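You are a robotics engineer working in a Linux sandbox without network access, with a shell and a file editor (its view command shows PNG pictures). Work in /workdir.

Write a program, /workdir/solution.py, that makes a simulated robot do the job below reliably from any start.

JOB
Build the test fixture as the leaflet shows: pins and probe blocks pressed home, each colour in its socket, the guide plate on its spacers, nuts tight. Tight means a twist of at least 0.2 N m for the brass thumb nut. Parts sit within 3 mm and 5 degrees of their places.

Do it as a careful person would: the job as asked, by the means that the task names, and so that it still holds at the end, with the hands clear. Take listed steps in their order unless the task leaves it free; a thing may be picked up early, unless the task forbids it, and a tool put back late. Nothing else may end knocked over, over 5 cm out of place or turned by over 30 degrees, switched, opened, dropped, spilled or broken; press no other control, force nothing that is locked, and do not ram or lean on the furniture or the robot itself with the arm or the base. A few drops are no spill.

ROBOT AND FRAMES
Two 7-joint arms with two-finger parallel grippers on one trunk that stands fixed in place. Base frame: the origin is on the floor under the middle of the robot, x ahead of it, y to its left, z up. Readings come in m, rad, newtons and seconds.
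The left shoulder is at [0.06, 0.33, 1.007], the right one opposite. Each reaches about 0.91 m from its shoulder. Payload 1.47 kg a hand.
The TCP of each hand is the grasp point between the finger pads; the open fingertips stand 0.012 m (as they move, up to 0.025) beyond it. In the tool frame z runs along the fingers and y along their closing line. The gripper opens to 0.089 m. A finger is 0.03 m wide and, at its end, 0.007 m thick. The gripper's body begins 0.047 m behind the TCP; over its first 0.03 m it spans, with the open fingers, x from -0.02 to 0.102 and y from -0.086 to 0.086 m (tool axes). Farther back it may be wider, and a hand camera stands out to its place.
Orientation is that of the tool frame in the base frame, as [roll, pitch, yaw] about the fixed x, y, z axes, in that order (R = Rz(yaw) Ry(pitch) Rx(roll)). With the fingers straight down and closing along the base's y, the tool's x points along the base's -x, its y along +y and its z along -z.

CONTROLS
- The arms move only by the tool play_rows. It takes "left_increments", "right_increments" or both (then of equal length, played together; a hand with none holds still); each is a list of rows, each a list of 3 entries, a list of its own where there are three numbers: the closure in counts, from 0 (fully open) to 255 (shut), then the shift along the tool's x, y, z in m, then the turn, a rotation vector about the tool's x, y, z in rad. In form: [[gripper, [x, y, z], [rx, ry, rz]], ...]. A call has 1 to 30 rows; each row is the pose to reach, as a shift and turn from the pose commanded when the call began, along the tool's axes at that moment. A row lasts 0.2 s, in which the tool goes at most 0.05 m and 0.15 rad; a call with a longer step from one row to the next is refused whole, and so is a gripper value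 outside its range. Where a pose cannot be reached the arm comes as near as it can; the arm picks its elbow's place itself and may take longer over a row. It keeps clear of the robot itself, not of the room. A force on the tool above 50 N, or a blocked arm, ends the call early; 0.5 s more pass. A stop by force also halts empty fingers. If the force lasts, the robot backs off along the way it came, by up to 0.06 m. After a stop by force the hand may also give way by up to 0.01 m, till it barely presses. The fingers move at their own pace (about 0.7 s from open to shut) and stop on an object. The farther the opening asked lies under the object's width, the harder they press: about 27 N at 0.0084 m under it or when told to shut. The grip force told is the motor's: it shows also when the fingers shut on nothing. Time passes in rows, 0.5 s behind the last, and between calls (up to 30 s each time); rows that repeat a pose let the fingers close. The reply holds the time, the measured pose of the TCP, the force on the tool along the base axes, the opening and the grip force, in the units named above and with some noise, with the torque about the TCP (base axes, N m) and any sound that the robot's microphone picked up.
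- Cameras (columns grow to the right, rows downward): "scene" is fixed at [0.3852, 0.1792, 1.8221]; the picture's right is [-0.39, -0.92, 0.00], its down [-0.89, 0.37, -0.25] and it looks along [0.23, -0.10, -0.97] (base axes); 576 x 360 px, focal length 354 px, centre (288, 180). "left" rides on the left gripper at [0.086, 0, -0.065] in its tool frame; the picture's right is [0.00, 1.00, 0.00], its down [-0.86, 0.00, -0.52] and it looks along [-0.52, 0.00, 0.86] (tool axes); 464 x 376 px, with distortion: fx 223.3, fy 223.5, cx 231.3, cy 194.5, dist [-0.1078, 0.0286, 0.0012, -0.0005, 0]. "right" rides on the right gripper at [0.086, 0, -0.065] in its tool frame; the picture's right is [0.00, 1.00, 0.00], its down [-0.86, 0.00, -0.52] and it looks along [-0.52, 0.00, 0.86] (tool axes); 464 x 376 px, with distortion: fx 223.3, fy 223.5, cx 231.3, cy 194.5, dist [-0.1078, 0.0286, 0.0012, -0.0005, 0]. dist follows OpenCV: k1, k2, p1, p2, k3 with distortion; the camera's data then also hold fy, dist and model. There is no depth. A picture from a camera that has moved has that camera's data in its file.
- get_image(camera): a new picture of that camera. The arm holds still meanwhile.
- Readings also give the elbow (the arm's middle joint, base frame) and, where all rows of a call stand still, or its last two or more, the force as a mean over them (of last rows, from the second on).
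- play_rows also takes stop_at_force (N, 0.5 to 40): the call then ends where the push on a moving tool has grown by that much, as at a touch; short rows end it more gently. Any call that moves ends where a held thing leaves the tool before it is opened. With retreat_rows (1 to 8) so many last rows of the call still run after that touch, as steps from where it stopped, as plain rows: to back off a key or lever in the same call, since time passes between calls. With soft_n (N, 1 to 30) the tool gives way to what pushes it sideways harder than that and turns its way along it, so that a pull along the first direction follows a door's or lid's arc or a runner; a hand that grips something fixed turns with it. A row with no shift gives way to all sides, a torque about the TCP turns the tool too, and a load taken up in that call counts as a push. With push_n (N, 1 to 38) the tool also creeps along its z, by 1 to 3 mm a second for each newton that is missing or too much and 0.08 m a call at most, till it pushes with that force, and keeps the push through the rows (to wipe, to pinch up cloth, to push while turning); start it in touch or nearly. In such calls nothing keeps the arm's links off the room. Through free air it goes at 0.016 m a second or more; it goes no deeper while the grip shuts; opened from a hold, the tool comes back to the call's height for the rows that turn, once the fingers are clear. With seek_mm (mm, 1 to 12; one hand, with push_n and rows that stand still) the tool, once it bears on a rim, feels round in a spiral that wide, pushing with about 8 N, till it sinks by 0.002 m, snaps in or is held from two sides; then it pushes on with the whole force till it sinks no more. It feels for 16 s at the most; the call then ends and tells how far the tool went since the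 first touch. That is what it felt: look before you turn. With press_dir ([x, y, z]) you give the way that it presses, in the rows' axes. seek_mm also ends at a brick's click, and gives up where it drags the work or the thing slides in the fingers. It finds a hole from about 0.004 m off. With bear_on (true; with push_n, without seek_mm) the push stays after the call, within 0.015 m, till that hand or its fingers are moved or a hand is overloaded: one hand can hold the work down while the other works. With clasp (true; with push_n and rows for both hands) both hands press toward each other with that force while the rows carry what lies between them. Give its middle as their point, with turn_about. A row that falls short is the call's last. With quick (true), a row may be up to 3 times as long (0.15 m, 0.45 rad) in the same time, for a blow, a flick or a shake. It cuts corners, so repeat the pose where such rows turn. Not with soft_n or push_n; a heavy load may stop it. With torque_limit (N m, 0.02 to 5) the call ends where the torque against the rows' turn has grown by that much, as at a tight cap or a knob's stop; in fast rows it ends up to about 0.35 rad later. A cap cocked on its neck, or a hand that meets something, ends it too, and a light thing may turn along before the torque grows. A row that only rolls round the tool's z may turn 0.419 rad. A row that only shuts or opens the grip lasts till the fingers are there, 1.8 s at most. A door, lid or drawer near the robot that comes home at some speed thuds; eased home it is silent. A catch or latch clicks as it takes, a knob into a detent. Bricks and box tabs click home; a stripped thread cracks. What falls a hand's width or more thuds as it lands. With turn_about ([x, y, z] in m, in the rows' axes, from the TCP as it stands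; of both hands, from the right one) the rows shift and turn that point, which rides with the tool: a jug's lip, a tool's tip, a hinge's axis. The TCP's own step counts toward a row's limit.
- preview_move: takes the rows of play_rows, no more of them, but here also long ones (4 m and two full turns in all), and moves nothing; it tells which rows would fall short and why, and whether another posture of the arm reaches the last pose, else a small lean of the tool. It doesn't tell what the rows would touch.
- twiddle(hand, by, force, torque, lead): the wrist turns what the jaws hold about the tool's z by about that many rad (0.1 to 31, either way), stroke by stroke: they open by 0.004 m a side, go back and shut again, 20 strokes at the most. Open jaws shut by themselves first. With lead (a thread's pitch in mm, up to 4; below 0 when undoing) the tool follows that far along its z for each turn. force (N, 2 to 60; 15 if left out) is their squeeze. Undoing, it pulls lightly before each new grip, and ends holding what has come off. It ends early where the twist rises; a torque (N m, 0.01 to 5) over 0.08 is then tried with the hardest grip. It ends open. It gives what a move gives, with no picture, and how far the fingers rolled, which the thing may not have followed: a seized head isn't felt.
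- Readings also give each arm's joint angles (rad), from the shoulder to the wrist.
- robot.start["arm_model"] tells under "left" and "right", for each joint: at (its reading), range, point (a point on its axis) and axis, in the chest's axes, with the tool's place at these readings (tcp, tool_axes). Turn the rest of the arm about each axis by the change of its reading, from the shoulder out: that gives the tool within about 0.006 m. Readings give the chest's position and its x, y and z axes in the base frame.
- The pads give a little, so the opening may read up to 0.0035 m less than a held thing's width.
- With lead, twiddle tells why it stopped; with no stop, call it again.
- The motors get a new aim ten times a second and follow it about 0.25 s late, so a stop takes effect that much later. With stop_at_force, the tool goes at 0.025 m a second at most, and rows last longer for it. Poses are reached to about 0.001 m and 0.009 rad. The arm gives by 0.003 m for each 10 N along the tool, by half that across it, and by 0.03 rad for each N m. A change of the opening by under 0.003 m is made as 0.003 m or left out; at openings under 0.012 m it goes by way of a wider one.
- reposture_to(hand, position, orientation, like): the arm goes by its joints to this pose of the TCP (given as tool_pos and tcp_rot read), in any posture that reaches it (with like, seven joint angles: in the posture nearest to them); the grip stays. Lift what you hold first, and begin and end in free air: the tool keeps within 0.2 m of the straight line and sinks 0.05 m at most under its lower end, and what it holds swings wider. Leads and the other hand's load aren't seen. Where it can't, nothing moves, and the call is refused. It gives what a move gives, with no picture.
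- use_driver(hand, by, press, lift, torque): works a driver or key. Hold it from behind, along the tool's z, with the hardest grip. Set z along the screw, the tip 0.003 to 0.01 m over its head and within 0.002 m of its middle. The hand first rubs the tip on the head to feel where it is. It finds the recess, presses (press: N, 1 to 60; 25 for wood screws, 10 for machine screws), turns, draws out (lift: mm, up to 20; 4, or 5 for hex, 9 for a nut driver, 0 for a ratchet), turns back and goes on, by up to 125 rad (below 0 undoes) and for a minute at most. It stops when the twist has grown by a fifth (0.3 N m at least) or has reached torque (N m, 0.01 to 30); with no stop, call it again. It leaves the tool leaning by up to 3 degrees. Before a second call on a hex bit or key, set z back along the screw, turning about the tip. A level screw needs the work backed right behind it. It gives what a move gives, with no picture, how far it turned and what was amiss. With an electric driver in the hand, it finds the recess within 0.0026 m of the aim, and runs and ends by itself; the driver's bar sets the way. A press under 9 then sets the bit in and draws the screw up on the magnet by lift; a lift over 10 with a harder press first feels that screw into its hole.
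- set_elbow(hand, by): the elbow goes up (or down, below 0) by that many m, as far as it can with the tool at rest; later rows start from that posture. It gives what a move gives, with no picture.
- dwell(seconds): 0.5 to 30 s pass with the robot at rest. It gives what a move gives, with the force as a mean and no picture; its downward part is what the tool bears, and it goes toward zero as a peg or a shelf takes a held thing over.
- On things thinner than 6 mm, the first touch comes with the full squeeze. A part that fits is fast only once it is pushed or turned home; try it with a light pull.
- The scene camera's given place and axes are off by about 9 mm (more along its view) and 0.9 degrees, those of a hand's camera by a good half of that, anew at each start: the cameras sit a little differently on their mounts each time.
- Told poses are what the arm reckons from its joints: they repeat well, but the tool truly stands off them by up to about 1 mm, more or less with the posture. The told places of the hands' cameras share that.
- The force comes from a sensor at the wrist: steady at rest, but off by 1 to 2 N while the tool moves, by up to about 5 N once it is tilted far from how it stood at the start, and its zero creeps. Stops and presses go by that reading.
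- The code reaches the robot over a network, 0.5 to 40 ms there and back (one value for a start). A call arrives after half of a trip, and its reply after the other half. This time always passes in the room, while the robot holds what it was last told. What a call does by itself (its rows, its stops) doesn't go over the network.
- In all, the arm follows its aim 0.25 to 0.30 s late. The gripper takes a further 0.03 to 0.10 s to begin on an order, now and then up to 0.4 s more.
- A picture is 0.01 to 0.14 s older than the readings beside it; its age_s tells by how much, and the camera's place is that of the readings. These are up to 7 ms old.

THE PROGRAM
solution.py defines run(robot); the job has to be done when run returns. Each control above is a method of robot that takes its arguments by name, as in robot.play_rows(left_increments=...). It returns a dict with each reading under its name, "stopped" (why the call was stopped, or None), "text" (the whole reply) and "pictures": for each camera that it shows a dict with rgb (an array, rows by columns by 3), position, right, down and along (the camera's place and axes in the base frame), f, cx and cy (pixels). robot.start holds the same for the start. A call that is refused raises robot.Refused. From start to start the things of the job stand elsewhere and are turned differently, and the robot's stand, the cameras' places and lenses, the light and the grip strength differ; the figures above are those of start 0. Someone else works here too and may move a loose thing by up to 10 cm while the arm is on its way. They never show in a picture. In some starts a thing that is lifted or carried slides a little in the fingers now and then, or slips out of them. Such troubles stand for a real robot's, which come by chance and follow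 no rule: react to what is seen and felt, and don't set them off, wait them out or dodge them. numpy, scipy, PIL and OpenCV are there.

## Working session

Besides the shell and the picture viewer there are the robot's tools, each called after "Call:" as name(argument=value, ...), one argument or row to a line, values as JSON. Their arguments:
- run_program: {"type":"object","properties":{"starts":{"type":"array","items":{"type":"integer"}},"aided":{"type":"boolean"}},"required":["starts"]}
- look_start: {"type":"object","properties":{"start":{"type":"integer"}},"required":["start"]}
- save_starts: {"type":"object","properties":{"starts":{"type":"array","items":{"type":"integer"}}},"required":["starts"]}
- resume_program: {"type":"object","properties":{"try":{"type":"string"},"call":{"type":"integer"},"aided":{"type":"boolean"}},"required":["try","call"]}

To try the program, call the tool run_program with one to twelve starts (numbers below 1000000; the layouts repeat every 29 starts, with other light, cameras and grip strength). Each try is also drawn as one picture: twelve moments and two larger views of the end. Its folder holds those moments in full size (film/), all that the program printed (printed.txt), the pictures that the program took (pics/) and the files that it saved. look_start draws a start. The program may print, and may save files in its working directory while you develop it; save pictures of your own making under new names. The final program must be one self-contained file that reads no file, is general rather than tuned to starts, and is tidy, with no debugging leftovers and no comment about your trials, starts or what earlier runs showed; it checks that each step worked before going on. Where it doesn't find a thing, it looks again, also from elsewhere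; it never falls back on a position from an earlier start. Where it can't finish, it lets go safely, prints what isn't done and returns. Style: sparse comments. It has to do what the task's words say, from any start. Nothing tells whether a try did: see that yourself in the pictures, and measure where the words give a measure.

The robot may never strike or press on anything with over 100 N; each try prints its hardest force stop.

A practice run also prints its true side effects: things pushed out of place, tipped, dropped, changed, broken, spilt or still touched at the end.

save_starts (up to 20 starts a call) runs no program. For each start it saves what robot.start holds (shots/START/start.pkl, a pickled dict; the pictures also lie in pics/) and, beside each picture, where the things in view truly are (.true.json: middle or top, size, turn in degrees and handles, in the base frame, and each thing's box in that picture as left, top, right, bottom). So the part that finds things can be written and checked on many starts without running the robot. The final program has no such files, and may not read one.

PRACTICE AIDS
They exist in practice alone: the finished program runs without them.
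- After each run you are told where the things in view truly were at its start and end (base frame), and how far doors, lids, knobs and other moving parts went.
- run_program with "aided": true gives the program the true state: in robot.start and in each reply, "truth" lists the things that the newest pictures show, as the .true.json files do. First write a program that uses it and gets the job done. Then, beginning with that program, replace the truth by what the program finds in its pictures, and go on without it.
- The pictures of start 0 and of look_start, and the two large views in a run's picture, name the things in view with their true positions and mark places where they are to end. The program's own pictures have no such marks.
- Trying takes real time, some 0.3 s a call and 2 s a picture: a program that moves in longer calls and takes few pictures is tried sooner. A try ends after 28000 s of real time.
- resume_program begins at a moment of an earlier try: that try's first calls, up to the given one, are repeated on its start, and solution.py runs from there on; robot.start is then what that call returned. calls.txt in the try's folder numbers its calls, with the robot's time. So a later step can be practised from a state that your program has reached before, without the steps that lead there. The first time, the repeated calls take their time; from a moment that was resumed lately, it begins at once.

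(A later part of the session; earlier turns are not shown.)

```bash
cd /workdir && cat src/h_scene.py src/k_run.py
```

```text
# ---- Keeping track of the bench

class Unfinished(Exception):
    pass


class Scene:
    """What is known of the bench, and the looks that keep it up to date."""

    def __init__(self, robot):
        self.robot, self.arms = robot, [Arm(robot, 'left'), Arm(robot, 'right')]
        self.fixture = self.tray = motion([0.6, 0, DECK_HEIGHT])  # where to look first
        self.leaflet = self.colours = self.clutter = self.clear = None
        self.loose, self.fitted, self.mishaps, self.caution = [], [], [], 1.0

    def at(self, x, y, z):
        return self.fixture @ motion(np.array([x, y, z]) * MM)

    def bodies(self, without=()):
        large = [(FIXTURE, self.fixture), (TRAY, self.tray)] + [(LEAFLET, self.leaflet)] * (self.leaflet is not None)
        return large + [(part.shape, part.pose) for part in self.loose + self.fitted if part not in without]

    def terrain(self, without=()):
        return Terrain(self.tray, self.bodies(without), self.clutter)

    def park(self, arm):
        rest = shifted(leaning(-UP, arm.side * 0.8), arm.shoulder + [0.17, arm.side * 0.17, 0.05])
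        for _ in range(3):
            if not arm.parked:
                arm.travel(rest, self.terrain())
                arm.parked = offset(arm.pose, rest) < 0.1

    def use(self, arm):
        for other in self.arms:
            if other is not arm:
                self.park(other)

    def look_at(self, arms, target, span, **wishes):
        """Takes a picture of the target with the arm that is placed best, and returns that arm and its view."""
        terrain = self.terrain()
        options = [(*arm.vantage(target, span, terrain, **wishes), arm) for arm in arms]
        cost, pose, arm = min(options, key=lambda option: option[0] + 1.5 * option[2].parked)
        if cost < HOPELESS:
            self.use(arm)
            arm.travel(pose, terrain, None if len(arm.load) else STROKE)
        return arm, arm.look()

    def look_twice(self, target, span):
        arm, first = self.look_at(self.arms, target, span, aside=0.35)
        return [first, self.look_at([arm], target, span, sight=target - first.eye, aside=0.7)[1]]

    def overview(self):
        for arm in sorted(self.arms, key=lambda a: -a.side * a.pose[1, 3]):
            self.park(arm)
        picture = self.robot.get_image(camera='scene')['pictures']['scene']
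        return View(picture, camera_pose(picture), np.eye(4))

    def sweep(self, arm, spun=1):
        places = [(self.tray @ motion(np.array([x, arm.side * y, BOARD]) * MM))[:3, 3] for x, y, _ in SWEEP]
        return [self.look_at([arm], place, 0.26, spin=spun * row[2])[1] for place, row in zip(places, SWEEP)]

    def acquaint(self, arm):
        """Calibrates the arm's camera on the fixture and sweeps its half of the tray; None where they disagree."""
        told, views = arm.mount, []
        for span, aside, spin in ((0.26, 0, -1.7), (0.22, 0.6, -1.7), (0.22, 0.6, 0), (0.22, 0.6, 1.7)):
            search, turn = (20, 0) if views else (55, 6)
            views.append(self.look_at([arm], self.fixture[:3, 3], span, aside=aside, spin=spin)[1])
            align(views[-1], self.fixture, locate(FIXTURE, self.fixture, views[-1], search, turn))
            arm.mount, (self.fixture,) = calibrate(views, self.bodies()[:1], told, spread_of(search - 5, 8, 0, 4))
            self.tray = self.fixture
        log('   acquaint', arm.name, self.fixture[:3, 3], [round(agreement(FIXTURE, self.fixture, [view])[0], 2) for view in views])
        if min(agreement(FIXTURE, self.fixture, [view])[0] for view in views) < 0.42:
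            arm.mount = told
            return None
        views += self.sweep(arm)
        arm.mount, (self.fixture, self.tray) = calibrate(views, self.bodies()[:2], arm.mount, spread_of(3, 3, 0, 1))
        return views

    def find_kit(self, wide):
        """Finds the fixture and the tray, brings both arms into agreement on them and returns all views taken."""
        left, right = self.arms
        for attempt in range(5):
            view = self.look_at([self.arms[attempt % 2]], self.tray[:3, 3], 0.4)[1] if attempt > 1 else wide
            guess = find_deck(view)
            if guess is None:
                continue
            self.fixture = self.tray = guess
            first = self.acquaint(left)
            kit = self.fixture, self.tray
            second = first and self.acquaint(right)
            if second:
                bias = (kit[0] - self.fixture)[:3, 3]
                right.correct(bias)
                for view in second:
                    view.carrier = shifted(view.carrier, bias)
                self.fixture, self.tray = kit
                return first + second
        raise Unfinished('the fixture was not found')

    def find_leaflet(self, views):
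        def looks():
            yield from views[::-1]
            for y in (-80, -220, 60, -20, 200):
                yield self.look_at(self.arms, self.at(200, y, -20)[:3, 3], 0.33, sight=np.array([0.6, 0, -0.8]))[1]
        readings = []
        for reading in filter(None, (read_leaflet(view, self.tray) for view in looks())):
            self.leaflet, self.colours = reading
            if self.colours in readings:
                break
            readings.append(self.colours)
        if not readings:
            raise Unfinished('the leaflet could not be read')

    def survey(self):
        wide = self.overview()
        views = self.find_kit(wide)
        align(wide, self.fixture, locate(FIXTURE, self.fixture, wide, 55, 4))
        calibrate([wide], self.bodies()[:2], wide.mount, spread_of(0, 0, 0, 0))
        self.find_leaflet(views)
        self.clutter, self.clear = find_clutter([wide] + views, self.tray, self.leaflet)
        self.loose = list(filter(None, [find_plate([wide] + views[4:10], self.tray)]))
        self.recognise(views, self.tray[:3, 3], 0.6)

    def recognise(self, views, spot, radius, close=False):
        """Renews what is known of the small loose parts around the spot, and returns what seems to be right at it."""
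        small = [part for part in self.loose if part.form is not PLATE]
        near = [part for part in small if apart(part.place, spot) < radius + 10 * MM and (close or not part.sure)]
        ground = Terrain(self.tray, self.bodies(small))
        points = np.argwhere(self.clear) * CELL + ground.origin
        points = points[(apart(points, spot[:2]) < radius) & (points[:, 0] < self.tray[0, 3] + 0.28)]
        points = np.c_[points, ground.height(points, -20) + 10 * MM]
        points = points[ground.height(points, 8) < self.fixture[2, 3] + 0.065]
        hints = [part for part in near if part.sure or close and part.share]
        found = detect(views, points, ground, self.bodies(near), hints)
        for part in found:
            clearly = part.share > part.form.enough + self.caution * (0.06 + 0.1 * (self.astray(part) > 0))
            part.sure = part.fresh = close and (part.sure or clearly)
        kept = [part for part in found if part.sure or not close]
        for part in near:
            shown = apart(part.place, spot) < radius - 10 * MM and any(v.shows(part.place[None])[0] for v in views)
            if shown or any(apart(part.place, other.place) < 15 * MM for other in kept):
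                self.loose.remove(part)
        self.loose += kept
        log('   seen', [(p.name, ((p.place - self.fixture[:3, 3]) * 1e3).round().tolist(), round(float(p.share), 2)) for p in kept if p.share])
        return [part for part in found if apart(part.place, spot) < 20 * MM]

    def examine(self, part):
        """Renews what is known of the part and its neighbours from close by; a doubtful one gets a third look."""
        if part.form is PLATE:
            found = find_plate(self.look_twice(part.place, 0.27), self.tray)
            self.loose.remove(part)
            if found:
                found.sure = found.fresh = True
                self.loose.append(found)
            return
        views = self.look_twice(part.place, 0.14)
        self.follow_fixture(views[0], least=4 * MM)
        if any(not other.sure and other.share for other in self.recognise(views, part.place, 45 * MM, close=True)):
            sight = unit(part.place - views[0].eye) + unit(part.place - views[1].eye)
            views.append(self.look_at(self.arms, part.place, 0.14, sight=sight, aside=0.6)[1])
            self.recognise(views, part.place, 45 * MM, close=True)

    def search_around(self, spot, name):
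        """Looks for a part that has fallen or been moved; failing that, it is most likely right at the spot."""
        spot = np.r_[spot[:2], self.terrain().height(spot, -20)]
        if name != 'plate':
            self.recognise(self.look_twice(spot, 0.25), spot, 0.135)
        self.loose.append(Part(name, motion(spot + 7 * MM * UP)))

    def search_again(self, name, spun):
        views = [view for arm in sorted(self.arms, key=lambda a: a.parked) for view in self.sweep(arm, spun)]
        if name == 'plate':
            self.loose += filter(None, [find_plate(views, self.tray)])
            return
        for part in self.loose:
            part.sure = False
        self.recognise(views, self.tray[:3, 3], 0.6)

    def aboard(self, part):
        """Whether the part lies on the fixture."""
        place = carry(inverse(self.fixture), part.place)[0]
        return place[2] > 0 and (np.abs(place) < FIXTURE.half[0] + 10 * MM)[:2].all()

    def astray(self, part):
        """How far the part lies beyond the tray's surroundings."""
        outside = np.abs(carry(inverse(self.tray), part.place)[0] - TRAY.middle[0]) - TRAY.half[0]
        return max(outside[:2].max() - 30 * MM, 0)

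    def promise(self, part, name, goal):
        """How good a lead this is for a part of that name that is wanted at the goal."""
        certainty = min(part.share / part.form.enough, 1.5)
        if part.name != name:
            return 0.3 - 0.2 * certainty - 4 * self.astray(part)
        trouble = sum(apart(part.place, place) < 12 * MM for place in self.mishaps)
        bother = 0.6 * apart(part.place, goal) + 0.35 * min(trouble, 2) + 4 * self.astray(part)
        return 1.1 + part.fresh + self.aboard(part) + certainty / 4 + 0.2 * part.sure - bother

    def find(self, name, goal):
        """A loose part of this name that has just been seen from close by."""
        for spun, least, self.caution in ((-1, 0.04, 1), (1, -0.15, 0.7), (-2, -0.4, 0.4), (None, -0.8, 0.2)):
            for _ in range(16):
                leads = [part for part in self.loose
                         if part.name == name or not part.sure and 'plate' not in (name, part.name)]
                lead = max(leads, key=lambda part: self.promise(part, name, goal), default=None)
                if lead is None or self.promise(lead, name, goal) < least:
                    break
                if lead.fresh:
                    return lead
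                self.examine(lead)
                if lead in self.loose:
                    self.loose.remove(lead)
                if lead.sure and name != 'plate' and not any(part.fresh and part.name == name for part in self.loose):
                    self.search_around(lead.place, 'unknown')
            if spun:
                self.search_again(name, spun)
        raise Unfinished(f'no loose {name} was found')

    def confirm(self, part, view, spread=spread_of(1.5, 0.2, 1, 3)):
        """The part as the view shows it near its supposed pose, or None where it is not there."""
        bodies = self.bodies([part])
        if view.shows(carry(part.pose, part.form.hull), bodies).mean() < 0.25:
            return part
        evidence = Evidence(part.place, {view: 0}, bodies)
        pose = evidence.refine(part.form, part.pose, spread)
        share = evidence.rate(part.form, pose)[0]
        keep('confirm', view, part, bodies)
        log('   confirm', part.name, ((pose - part.pose)[:3, 3] * 1e3).round(1), (twist(pose @ inverse(part.pose)) / DEG).round(1), round(share, 2))
        return Part(part.name, pose, share) if share > part.form.still_there else None

    def follow_fixture(self, view, held=(), least=0.0):
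        """Moves the fixture, which stands loose, and all on it to where the view shows it, and returns the change.

        A shift of less than `least` is ignored.
        """
        bodies = [*self.bodies(), *held]
        seen = fit(FIXTURE, self.fixture, [view], (6, 4, 2, 1), spread_of(2, 0.4, 0, 0.7), bodies)
        share, length = agreement(FIXTURE, seen, [view], bodies)
        log('   fixture', ((seen - self.fixture)[:3, 3] * 1e3).round(1), (twist(seen) / DEG).round(2), round(share, 2), round(length))
        if length > 800 and share < 0.3:
            view = self.look_at([arm for arm in self.arms if not arm.parked], self.fixture[:3, 3], 0.28, aside=0.3)[1]
            seen = locate(FIXTURE, self.fixture, view, 110, 24, 5)
            share, length = agreement(FIXTURE, seen, [view], self.bodies()[2:])
            log('   fixture anew', ((seen - self.fixture)[:3, 3] * 1e3).round(1), (twist(seen) / DEG).round(2), round(share, 2), round(length))
        if length < 800 or share < 0.3 or offset(seen, self.fixture) < least:
            return np.eye(4)
        seen = frame(heading(bearing(seen[:3, 0])), UP, np.r_[seen[:2, 3], self.fixture[2, 3]])
        change = seen @ inverse(self.fixture)
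        for part in self.fitted + list(filter(self.aboard, self.loose)):
            part.pose = change @ part.pose
        self.fixture = seen
        return change
def stand_down(scene):
    """Puts down whatever a hand still holds and takes both hands clear."""
    for arm in sorted(scene.arms, key=lambda arm: arm.parked):
        with suppress(scene.robot.Refused):
            arm.aim = arm.pose
            if len(arm.load):
                arm.move(shifted(arm.aim, -0.2 * UP), stop_at_force=4)
                arm.set_grip(arm.opening + 8 * MM)
                arm.load = arm.load[:0]
                withdraw(arm)
            scene.park(arm)


def run(robot):
    scene, steps = Scene(robot), None
    try:
        scene.survey()
        steps = steps_of(scene.colours)
        assemble(scene, steps)
        print('The fixture is built.')
    except Exception as trouble:
        log(_tb.format_exc())
        left = 'all parts' if steps is None else ', '.join(name for name, _ in steps) or 'the last check of the nuts'
        print(f'Stopped: {trouble}. Not done: {left}.')
    stand_down(scene)
```

```bash
cd /workdir && cat src/i_plan.py src/d_view.py
```

```text
# ---- Planning a move

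# A form in its seat: height over the deck (mm), how far it sinks in (mm), the push (N), the tool's most lean (degrees).
SEATS = {PIN: (18, 9, 4, 92), BLOCK: (16, 8, 20, 26), SPACER: (16, STUD_TOP, 5, 46), PLATE: (32, 20, 8, 16),
         NUT: (53, 7, 5, 92)}
# A push fit's shoulder: the opening that sets the fingertips on it, and its height over the deck when home (mm).
SHOULDERS = {PIN: (4.2, 25), BLOCK: (13, 24)}
SHANK = 4.2 * MM
SQUARELY = np.eye(4)


def about(axis, degrees):
    return motion(0, np.multiply.outer(degrees, axis) * DEG)


def pairings(poses, others):
    return (poses[:, None] @ others).reshape(-1, 4, 4)


def hold_at(width, pitch, across, deep):
    """The tool closing along y, pitched from straight down, with its tip so many mm past the origin."""
    shift = np.multiply.outer(across * MM, X) + np.multiply.outer(deep * MM - fingertip(width), UP)
    return about(Y, pitch) @ frame(X, -UP) @ motion(shift)


def shank_holds(pitch, past):
    """Holds on a pin's shank with the fingers' corner just over its shoulder, on which it bears if the pin slips."""
    holds = hold_at(SHANK, -pitch, 15 + 0 * pitch, 0 * pitch)
    return shifted(holds, np.multiply.outer(-past * np.cos(2 * pitch * DEG), X) * MM + 9.5 * MM * UP)


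@cache
def holds_of(form, by):
    """Tool poses in the part's frame that grip it by its sides, ends or shank, their costs and the width gripped."""
    if by == 'shank':
        pitch, past = grid((0, 15, 30, 45, 60, 70, 75, 80, 83, 86, 90), np.arange(0.5, 5, 1)).T
        costs = 0.3 * (3.5 - past).clip(0) + 0.6 * (3 - past - 0.16 * (90 - pitch)).clip(0) ** 2
        return pairings(form.turns, shank_holds(pitch, past)), np.tile(costs, len(form.turns)), SHANK
    if by == 'ends':
        stations, width = motion((form.head - form.foot) / 2 * UP, np.pi / 2 * X)[None], form.head + form.foot
        contact, least, gain = level_shifts(1, 1)[:, [0, 2, 1]], 0.99, 1
    else:
        stations, width = form.turns @ motion(form.handle), 2 * form.half[1]
        breadth = np.linspace(-0.95, 0.95, 12) if form is BLOCK else [0]
        contact = grid(breadth, [0], np.linspace(-0.95, 0.95, 20)) * form.half
        least, gain = 0.15 if form is BLOCK else 0.45, max(form.half[2] / (11 * MM), 1)
    pitch, across, deep = grid(np.r_[-180:180:10, -15, -5, 5, 15], np.arange(-12, 13, 4), np.r_[-5:8:1.5, 9, 12]).T
    holds, tip = hold_at(width, pitch, across, deep), fingertip(width)
    pads = carry(inverse(holds), contact)
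    cover = gain * ((np.abs(pads[..., 0]) < 13.5 * MM) & (pads[..., 2] < tip - 1.4 * MM)).mean(1)
    costs = 4 * (1 - cover).clip(0) ** 2 + 0.5 * (across / 12) ** 2 + 0.1 * (5 - deep).clip(0) * (gain == 1)
    good = cover > least
    if form is PLATE:
        good &= carry(holds, grid((-15 * MM, 15 * MM), [0], [tip]))[..., 2].min(1) > 1.5 * MM - form.half[2]
    if form is PLATE or by == 'ends':
        stations = np.concatenate([stations, stations @ about(UP, 180)])
    return pairings(stations, holds[good]), np.tile(costs[good], len(stations)), width


def crowding(terrain, tools, opening):
    """0 where the hand has ample room, growing as it has less, and HOPELESS where it has too little."""
    fingers, body = hand_skin(opening, 4)
    costs = np.zeros(len(tools))
    checks = [(fingers[::11], 2, 1.2, 2, 0), (body[::11], 6, 5, 6, 0),
              (body, 6, 5, 15, 1), (fingers, 2, 1.2, 2.5, 0.3), (fingers[::2], 4, -99, 0, 0.6)]
    for points, margin, least, ample, weight in checks:
        for some in np.array_split(np.flatnonzero(costs < HOPELESS), len(tools) // 400 + 1):
            gap = terrain.gap(tools[some], points, margin) / MM
            costs[some] += HOPELESS * (gap < least) + weight * ((ample - gap) / min(ample - least, 10)).clip(0, 1)
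    return costs


def way_back(tools):
    """The direction between the pads that is nearest to upright."""
    return unit(UP - tools[..., :3, 1] * tools[..., 2:3, 1])


class Berth:
    """Poses in which a part can be put down, and what each costs until the part is home."""

    def __init__(self, poses, sink=0, force=0, lean=92, home=False):
        self.poses, self.costs = poses, np.zeros(len(poses))
        self.sink, self.force, self.lean, self.home = sink * MM, force, lean * DEG, home

    def floors(self, holds):
        """The costs of putting the part down with each hold in each pose, the arm and its room aside."""
        lean = np.arccos(np.clip(-holds[:, :3, 2] @ self.poses[:, 2, :3].T, -1, 1))
        return self.costs + HOPELESS * (lean > self.lean) + self.home * (lean / self.lean) ** 2

    def efforts(self, arm, holds):
        costs = self.floors(holds)
        hold, pose = np.nonzero(costs < HOPELESS)
        costs[hold, pose] += arm.strain(self.poses[pose] @ holds[hold])
        return costs


class Plan:
    """The cheapest next move that brings a part nearer to its seat: onto it, upright onto the deck, or onto the tray.

    Without a seat, the part is only set aside on the tray.
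    """

    def __init__(self, scene, part, seat, failures=0):
        self.scene, self.part, self.form, self.seat, self.terrain = scene, part, part.form, seat, scene.terrain([part])
        self.scatter = min(0.7 * failures, 4)
        self.waves = np.random.default_rng(failures).normal(size=12) * np.tile([2, 2, 4, 60], 3)
        self.turns = np.concatenate([self.form.turns @ about(X, flip) for flip in (0, 180)[:1 + self.form.reversible]])
        height, *fitting = SEATS[self.form]
        self.berths = [Berth(scene.at(*seat, height) @ self.turns, *fitting, home=True) if seat else self.spots()]
        self.later = [(3, Plan.sites), (7, Plan.spots)][self.form is PIN:] if seat and self.form is not PLATE else []
        self.cost = HOPELESS / 2
        self.arm = self.hold = self.width = self.opening = self.berth = self.target = self.rake = None
        self.skew = SQUARELY

    def sites(self):
        sites = [self.scene.at(*site, self.form.foot / MM) for site in SITES]
        turns = about(UP, np.arange(0, 360, 15)) if self.form is BLOCK else self.turns
        free = [site @ turns for site in sites if self.terrain.gap(site, self.form.hull, 6) > -MM]
        return Berth(np.reshape(free, (-1, 4, 4)))

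    def spots(self):
        now = shifted(self.part.pose, -self.part.place)
        rests = [min(levelled(self.form, now) @ self.form.turns, key=lambda pose: distance(pose, now))]
        if self.form in (PIN, NUT) and abs(rests[0][2, 2]) > 0.5:
            rests = list(frame(UP, X) @ self.form.turns[::6])
        rests = np.array(rests + [np.eye(4)] * (self.form is NUT))
        over = 11 * MM * (self.form is NUT and now[2, 2] < -0.5)  # fingers that turn a nut over stand out below it
        rests = shifted(rests, (over - carry(rests, self.form.skin)[..., 2].min(1))[:, None] * UP)
        spots = carry(self.scene.tray, grid(np.arange(-140, 115, 20), np.arange(-335, 340, 20), [BOARD]) * MM)
        spots = spots[(self.terrain.height(spots, 22) < spots[:, 2] + MM) & (apart(spots, self.part.place) > 40 * MM)]
        costs = sum(self.terrain.height(spots, margin) > spots[:, 2] + above * MM
                    for margin, above in ((30, 1), (45, 1), (60, 40)))
        costs = costs + 3 * apart(spots, self.scene.at(-100, 0, 0)[:3, 3])
        chosen = []
        for k in np.argsort(costs):
            if len(chosen) < 24 // len(rests) and (apart(spots[k], spots[chosen]) > 35 * MM).all():
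                chosen.append(k)
        spot, yaw, rest = grid(chosen, np.arange(0, 360, 20), range(len(rests))).astype(int).T
        poses = shifted(about(UP, yaw) @ rests[rest], spots[spot])
        free = self.terrain.gap(poses, self.form.hull, 6) > -MM
        berth = Berth(poses[free], lean=55)
        berth.costs += (costs[spot] + 2 * (rest < len(rests) - 1) * (self.form is NUT))[free]
        return berth

    def onward(self, poses):
        """For each resting pose, the cost of the easiest move on to one of the berths known so far."""
        if self.form is PIN:
            width, usual = SHANK, shank_holds(np.array([80, 86, 90]), np.array([0.5, 2.5, 3.5]))
        else:
            width = 2 * self.form.half[1]
            usual = hold_at(width, *np.r_[grid((0, 10, -10, 20, -20), (-8, 0, 8), [4]), [(-80, 4, 4), (-90, 12, 4)]].T)
        holds = pairings(self.form.turns, usual)
        tools = poses @ holds[:, None]
        level = (tools[..., 2, 2] < -0.93) & (np.abs(tools[..., 2, 1]) < 0.13)
        room, costs = crowding(self.terrain, tools[level], width + 12 * MM), []
        used = level.any(1)
        for arm, berth in product(self.scene.arms, self.berths):
            taking = np.full(level.shape, float(HOPELESS))
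            taking[level] = room + arm.strain(tools[level])
            putting = berth.efforts(arm, holds[used])
            putting[putting < 12] += self.room((berth.poses @ holds[used, None])[putting < 12], width)
            costs.append((taking[used] + putting.min(1, initial=HOPELESS)[:, None]).min(0, initial=HOPELESS))
        return 3 + np.min(costs, 0)

    def room(self, tools, width):
        """The crowding of the hand as it puts the part down and lets go."""
        return 0.7 * sum(crowding(self.terrain, tools, width + more * MM) for more in (0, 8))

    def each_berth(self, floor):
        """The berths that could still beat the best move so far; the dearer ones are worked out when needed."""
        yield from self.berths
        while self.later and self.later[0][0] + floor < self.cost:
            berth = self.later.pop(0)[1](self)
            if len(berth.poses):
                berth.costs += self.onward(berth.poses).clip(max=25)
                self.berths.append(berth)
                yield berth

    def consider(self, takings, holds, width, openings, failures=()):
        """Pairs the holds, at their costs for each arm, with the poses of all berths and keeps the best pair."""
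        for berth in self.each_berth(min(taking.min() for taking in takings.values())):
            if berth.home and self.form is PIN and width > SHANK:
                continue
            count, floors = len(berth.poses), berth.floors(holds).min(1, initial=HOPELESS)
            doubt = sum(2.5 * (distance(berth.poses, failed) < 0.5) + 2 * (offset(berth.poses, failed) < 10 * MM)
                        for failed in failures)
            for arm, taking in takings.items():
                usable = np.argsort(taking + floors)[:min((taking + floors < self.cost).sum(), 120000 // (count + 1))]
                cameras = [(poses @ holds[usable, None])[..., :3, 0] for poses in (self.part.pose, berth.poses)]
                totals = taking[usable, None] + berth.efforts(arm, holds[usable]) + doubt + 0.15 * angle(*cameras)

                def surcharge(some):
                    return self.room(berth.poses[some % count] @ holds[usable[some // count]], width)
                cost, best = cheapest(np.where(totals < self.cost, totals, HOPELESS).ravel(), surcharge)
                if cost < self.cost:
                    chosen = usable[best // count]
                    self.cost, self.arm, self.berth, self.target = cost, arm, berth, berth.poses[best % count]
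                    self.hold, self.opening, self.width = holds[chosen], openings[chosen], width

    def pickings(self, by='sides', skew=SQUARELY):
        """What the holds that there is room for cost each arm, the holds, the width and the openings to come with.

        With a skew, the part is left to turn by that much as the fingers close on it.
        """
        holds, costs, width = holds_of(self.form, by)
        tools = self.part.pose @ skew @ holds
        slope, steepest = np.abs(tools[:, 2, 1]), 0.8 if self.form is PLATE else 0.6
        costs = costs + 6 * slope ** 2 + HOPELESS * ((tools[:, 2, 2] > -0.55) | (slope > steepest))
        costs[costs < HOPELESS] += crowding(self.terrain, tools[costs < HOPELESS], width) / 2
        holds, tools, costs = (each[costs < HOPELESS / 2] for each in (holds, tools, costs))
        terrain, spare = (self.terrain, [12, 6]) if skew is SQUARELY else (self.scene.terrain(), [24, 15])
        openings = width + np.array(spare) * MM
        room = np.array([crowding(terrain, tools, opening) for opening in openings]) + [[0], [0.8]]
        askew = np.abs(tools[:, 2, 1]) > 0.1
        on_the_way = shifted(tools[askew], 15 * MM * way_back(tools[askew]))
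        room[:, askew] += crowding(self.terrain, on_the_way, openings[1]) / 2
        return self.takings(tools, costs + room.min(0)), holds, width, openings[room.argmin(0)]

    def takings(self, tools, costs):
        """What the poses cost each arm. After failures the costs are scattered, so that another is tried."""
        costs = costs + self.scatter * (1 + np.sin(tools[:, :3].reshape(-1, 12) @ self.waves))
        return {arm: costs + 0.7 * arm.parked + arm.strain(tools) for arm in self.scene.arms}

    def consider_rakes(self):
        """A sweep of the shut fingertips against the top of a part that is hemmed in, to push it into the open."""
        part, terrain, skin = self.part, self.terrain, carry(self.part.pose, self.form.skin)
        level = skin[:, 2].max() - 3 * MM
        crest = skin[skin[:, 2] > level]
        way, length = grid(np.arange(0, 360, 15) * DEG, np.array([14, 25, 38]) * MM).T
        ways, shifts = heading(way), heading(way) * length[:, None]
        gaps = np.array([terrain.gap(shifted(part.pose, step * shifts / 6), self.form.skin, 1) for step in range(7)])
        ends = terrain.rested(shifted(part.pose, shifts), self.form.skin)
        afar = np.min([apart(ends[:, :3, 3], arm.shoulder + 0.7 * X) for arm in self.scene.arms], 0)
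        costs = np.minimum(self.onward(ends) + 40 * length, 20 + 80 * (afar - afar.min()))
        costs += 1500 * (gaps[0] - gaps.min(0) - MM).clip(0)
        costs += sum(terrain.height(ends[:, :3, 3], margin) > level - 6 * MM for margin in (15, 22))
        costs += 30 * (ends[:, 0, 3] < min(part.place[0], self.scene.tray[0, 3] - 150 * MM))
        yaw, pitch = grid(np.arange(0, 360, 15), np.arange(-45, 46, 15)).T
        tools = about(UP, yaw) @ hold_at(0, pitch, 0 * yaw, 0 * yaw)
        tips = carry(tools, grid((-15 * MM, 15 * MM), (-6.6 * MM, 6.6 * MM), [fingertip(0)]))
        lowest = tips[..., 2:] < tips[..., 2:].min(1, keepdims=True) + MM
        middles = (tips * lowest).sum(1) / lowest.sum(1)
        back = ((tips - middles[:, None]) * lowest @ ways.T).max(1) - ((crest - crest.mean(0)) @ ways.T).min(0) + 5 * MM
        places = np.r_[crest.mean(0)[:2], level] - middles[:, None] - back[..., None] * ways
        starts = shifted(tools[:, None], places).reshape(-1, 4, 4)
        sweeps, whole_scene = np.tile(shifts + 5 * MM * ways, (len(tools), 1)), self.scene.terrain()

        def surcharge(some):
            room = [crowding(terrain, shifted(starts[some], share * sweeps[some]), 0) for share in (0.35, 0.7, 1)]
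            return np.max(room, 0) + crowding(whole_scene, starts[some], 0)
        for arm, taking in self.takings(starts, (10 + costs + np.abs(pitch[:, None]) / 30).ravel()).items():
            taking += arm.strain(shifted(starts, sweeps))
            cost, best = cheapest(np.where(taking < self.cost, taking, HOPELESS), surcharge)
            if cost < self.cost:
                self.cost, self.arm, self.opening, self.rake = cost, arm, 0.0, sweeps[best]
                self.hold, self.skew = inverse(part.pose) @ starts[best], SQUARELY

    def grips(self):
        """The ways to grip the part: an extra cost, what it is gripped by, and the skew."""
        up, faces = self.part.pose[2, :3], ['shank'] * (self.form is PIN) + ['sides']
        if self.form is PLATE:
            return [(0, 'sides', SQUARELY)]
        skews = [(0, SQUARELY)] + [(extra, about(up, turn)) for extra, turn in ((4, 15), (4, -15), (6, 30), (6, -30))]
        off_tray = self.part.place[2] < self.terrain.board + 3 * MM  # a pin that escapes there may roll off the table
        ways = [(extra + 6 * (by == 'shank' and off_tray), by, skew) for extra, skew in skews for by in faces]
        if self.form is BLOCK and abs(up[2]) < 0.5:
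            ways += [(7, 'sides', shifted(about(UP, roll), 2.5 * MM * up)) for roll in (20, -20)]
        return ways + [(9 if self.form is BLOCK else 5, 'ends', SQUARELY)]

    def choose(self):
        for extra, by, skew in self.grips():
            best = self.cost
            room = skew is SQUARELY or self.terrain.gap(self.part.pose @ skew, self.form.skin, 0) > -3 * MM
            if room and extra + 3 < best:
                takings, holds, width, openings = self.pickings(by, skew)
                if len(holds):
                    self.consider({arm: taking + extra for arm, taking in takings.items()}, holds, width, openings)
                self.skew = skew if self.cost < best else self.skew
        if self.cost > 20 and self.form is not PLATE:
            list(self.each_berth(0))
            self.consider_rakes()
        return self
# ---- Pictures

def sample(image, pixels):
    flat = np.ascontiguousarray(pixels, np.complex64).reshape(-1)
    padded = np.zeros((len(flat) // 512 + 1) * 512, np.complex64)
    padded[:len(flat)] = flat
    values = cv2.remap(image, padded.view(np.float32).reshape(-1, 512, 2), None, cv2.INTER_LINEAR)
    return values.reshape((-1,) + image.shape[2:])[:len(flat)].reshape(pixels.shape + image.shape[2:])


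def whole(pixels):
    return np.round(np.stack([pixels.real, pixels.imag], -1)).astype(np.int32)


def blur(image, sigma):
    return cv2.GaussianBlur(image, (0, 0), sigma)


def camera_pose(picture):
    along = unit(np.array(picture['along'], float))
    return frame(unit(np.cross(picture['down'], along)), along, np.array(picture['position'], float))


class View:
    """A picture with its camera. Pixels are complex numbers, column + 1j * row."""

    def __init__(self, picture, carrier, mount, fingers=None):
        self.rgb = np.asarray(picture['rgb'], np.float32)
        self.carrier, self.mount, self.fingers = carrier, mount, fingers
        self.focal = picture['f'], picture.get('fy', picture['f'])
        self.centre = picture['cx'] + 1j * picture['cy'] - (0.5 + 0.5j)
        self.dist = picture.get('dist', [0] * 5)
        smooth = blur(self.rgb, 0.7) / (self.rgb.mean() + 40)
        slope = (cv2.Scharr(smooth, cv2.CV_32F, 1, 0) + 1j * cv2.Scharr(smooth, cv2.CV_32F, 0, 1)) / 32
        doubled = (slope ** 2).mean(-1)
        strength = np.sqrt(np.abs(doubled)) + 1e-9
        self.noise = max(float(np.percentile(strength, 40)), 0.002)
        self.sharp = self._planes(doubled / strength)
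        self.soft = self._planes(doubled / (strength ** 2 + (3 * self.noise + 0.008) ** 2))

    @staticmethod
    def _planes(field):
        return np.dstack([field.real, field.imag]).astype(np.float32)

    @property
    def pose(self):
        return self.carrier @ self.mount

    @property
    def eye(self):
        return self.pose[:3, 3]

    def project(self, points, pose=None):
        pose = self.pose if pose is None else pose
        x, y, depth = (pose[:3, :3].T @ (points.reshape(-1, 3) - pose[:3, 3]).T).reshape((3,) + points.shape[:-1])
        x, y = x / np.maximum(depth, MM), y / np.maximum(depth, MM)
        k1, k2, p1, p2, k3 = self.dist
        r = np.minimum(x * x + y * y, 4.0)
        scale = 1 + r * (k1 + r * (k2 + r * k3))
        column = self.focal[0] * (x * scale + 2 * p1 * x * y + p2 * (r + 2 * x * x))
        row = self.focal[1] * (y * scale + 2 * p2 * x * y + p1 * (r + 2 * y * y))
        return column + 1j * row + self.centre

    def shows(self, points, bodies=(), border=3):
        pixels = self.project(points)
        rows, columns = self.rgb.shape[:2]
        seen = (np.abs(pixels.real - columns / 2) < columns / 2 - border)
        seen &= np.abs(pixels.imag - rows / 2) < rows / 2 - border
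        blockers = [(*body, -MM) for body in bodies] + ([(self.fingers, self.carrier, MM)] if self.fingers else [])
        for shape, pose, grow in blockers:
            back = inverse(pose)
            seen[seen] = ~shape.hides(carry(back, points[seen]), carry(back, self.eye)[0], grow)
        return seen

    def outline(self, shape, pose, bodies=()):
        lines = shape.outline(carry(inverse(pose), self.eye)[0])
        return lines[self.shows(carry(pose, lines.mean(1)), bodies)]

    def accounted(self, bodies):
        """A mask of the pixels at the bodies' edges and on their small pieces."""
        known = np.zeros(self.rgb.shape[:2], np.uint8)
        for shape, pose in bodies:
            cv2.polylines(known, whole(self.project(carry(pose, self.outline(shape, pose, bodies)))), False, 1)
            for corners in carry(pose, shape.corners[shape.half[:, :2].min(1) < 30 * MM]):
                if ((corners - self.eye) @ self.pose[:3, 2]).min() > 5 * MM:
                    cv2.fillConvexPoly(known, cv2.convexHull(whole(self.project(corners))), 1)
        return cv2.dilate(known, cv2.getStructuringElement(cv2.MORPH_ELLIPSE, (5, 5)))[..., None]

    def trace(self, lines):
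        """Middles, normals and lengths in the picture of pieces of edge."""
        ends = self.project(lines)
        along = ends[..., 1] - ends[..., 0]
        length = np.abs(along) + 1e-9
        return ends.mean(-1), 1j * along / length, length

    @staticmethod
    def response(field, pixels, normals):
        values, doubled = sample(field, pixels), normals ** 2
        return values[..., 0] * doubled.real + values[..., 1] * doubled.imag

    def match(self, lines, reach):
        """For each piece of edge the picture's edge beside it: pixel, normal and weight."""
        middles, normals, lengths = self.trace(lines)
        offsets = np.arange(-reach - 1.0, reach + 1.1, 0.5)
        profile = self.response(self.sharp, middles[:, None] + offsets * normals[:, None], normals[:, None])
        before, here, after = profile[:, :-2], profile[:, 1:-1], profile[:, 2:]
        merit = np.maximum(here, 0) / (np.abs(here) + 3 * self.noise + 0.02) * ((here >= before) & (here > after))
        merit = merit * np.exp(-(offsets[1:-1] / (reach + 0.5)) ** 2)
        best = np.arange(len(lines)), merit.argmax(1)
        bend = np.minimum(before[best] - 2 * here[best] + after[best], -1e-6)
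        shift = offsets[1:-1][best[1]] + np.clip((before[best] - after[best]) / bend / 4, -0.5, 0.5)
        return middles + shift * normals, normals, merit[best] ** 2 * np.minimum(lengths, 3)


def adjust(misfit, start, spread, slack):
    """One robust Gauss-Newton step; misfit(values) gives residuals in pixels and their weights."""
    residuals, weights = misfit(start)
    slopes = np.stack([(misfit(start + 0.01 * step)[0] - residuals) * 100 for step in np.diag(spread)], 1)
    step = np.zeros(len(start))
    for _ in range(3):
        trust = weights / (1 + ((residuals + slopes @ step) / slack) ** 2) / (4 * slack ** 2)
        normal = slopes.T @ (slopes * trust[:, None]) + np.eye(len(start))
        step = -np.linalg.solve(normal, slopes.T @ (trust * residuals) + start / spread)
    return start + step * spread


class Sighting:
    """The edges of a shape, paired with the edges beside them in one view."""

    def __init__(self, view, shape, pose, reach, bodies=()):
        lines = view.outline(shape, pose, bodies)
        self.view, self.points = view, lines.mean(1)
        self.pixels, self.normals, self.weights = view.match(carry(pose, lines), reach)

    def misfit(self, pose, camera=None):
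        return ((self.view.project(carry(pose, self.points), camera) - self.pixels) * self.normals.conj()).real


def nudged(pose, values):
    return motion(pose[:3, 3] + values[..., :3], values[..., 3:]) @ shifted(pose, -pose[:3, 3])


def fit(shape, pose, views, reaches, spread, bodies=()):
    """Moves a shape onto its edges in the views; spread is how far each of the six coordinates may be off."""
    values = np.zeros(6)
    for reach in reaches:
        seen = [Sighting(view, shape, nudged(pose, values), reach, bodies) for view in views]
        weights = np.concatenate([s.weights for s in seen])

        def misfit(trial):
            moved = nudged(pose, trial)
            return np.concatenate([s.misfit(moved) for s in seen]), weights
        values = adjust(misfit, values, spread, max(reach / 3, 0.5))
    return nudged(pose, values)


def spread_of(across, up, lean, turn):
    return np.array([across * MM, across * MM, up * MM, lean * DEG, lean * DEG, turn * DEG]) + 1e-7


def level_shifts(reach, step, heights=(0,)):
    steps = np.arange(-round(reach / step), round(reach / step) + 1) * step
    return grid(steps, steps, heights) * MM


def slide(shape, poses, view, shifts):
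    """The one among the poses, each tried with all shifts, whose edges the view shows best."""
    field, best = blur(view.soft, max(1.6, 0.5 / np.linalg.norm(view.eye - poses[0][:3, 3]))), []
    for pose in poses:
        lines = carry(pose, view.outline(shape, pose))
        lines = lines[::len(lines) // 400 + 1]
        _, normals, lengths = view.trace(lines)
        scores = np.concatenate([view.response(field, view.project(lines.mean(1) + some[:, None]), normals) @ lengths
                                 for some in np.array_split(shifts, len(shifts) // 400 + 1)])
        best.append((scores.max(), shifted(pose, shifts[scores.argmax()])))
    return max(best, key=lambda b: b[0])[1]


def agreement(shape, pose, views, bodies=()):
    """The share of the shape's visible edges that the views confirm, and the length in pixels of those edges."""
    found = length = 0.0
    for view in views:
        middles, normals, lengths = view.trace(carry(pose, view.outline(shape, pose, bodies)))
        found += view.response(view.soft, middles, normals) @ lengths
        length += lengths.sum()
    return found / (length + 10), length
```

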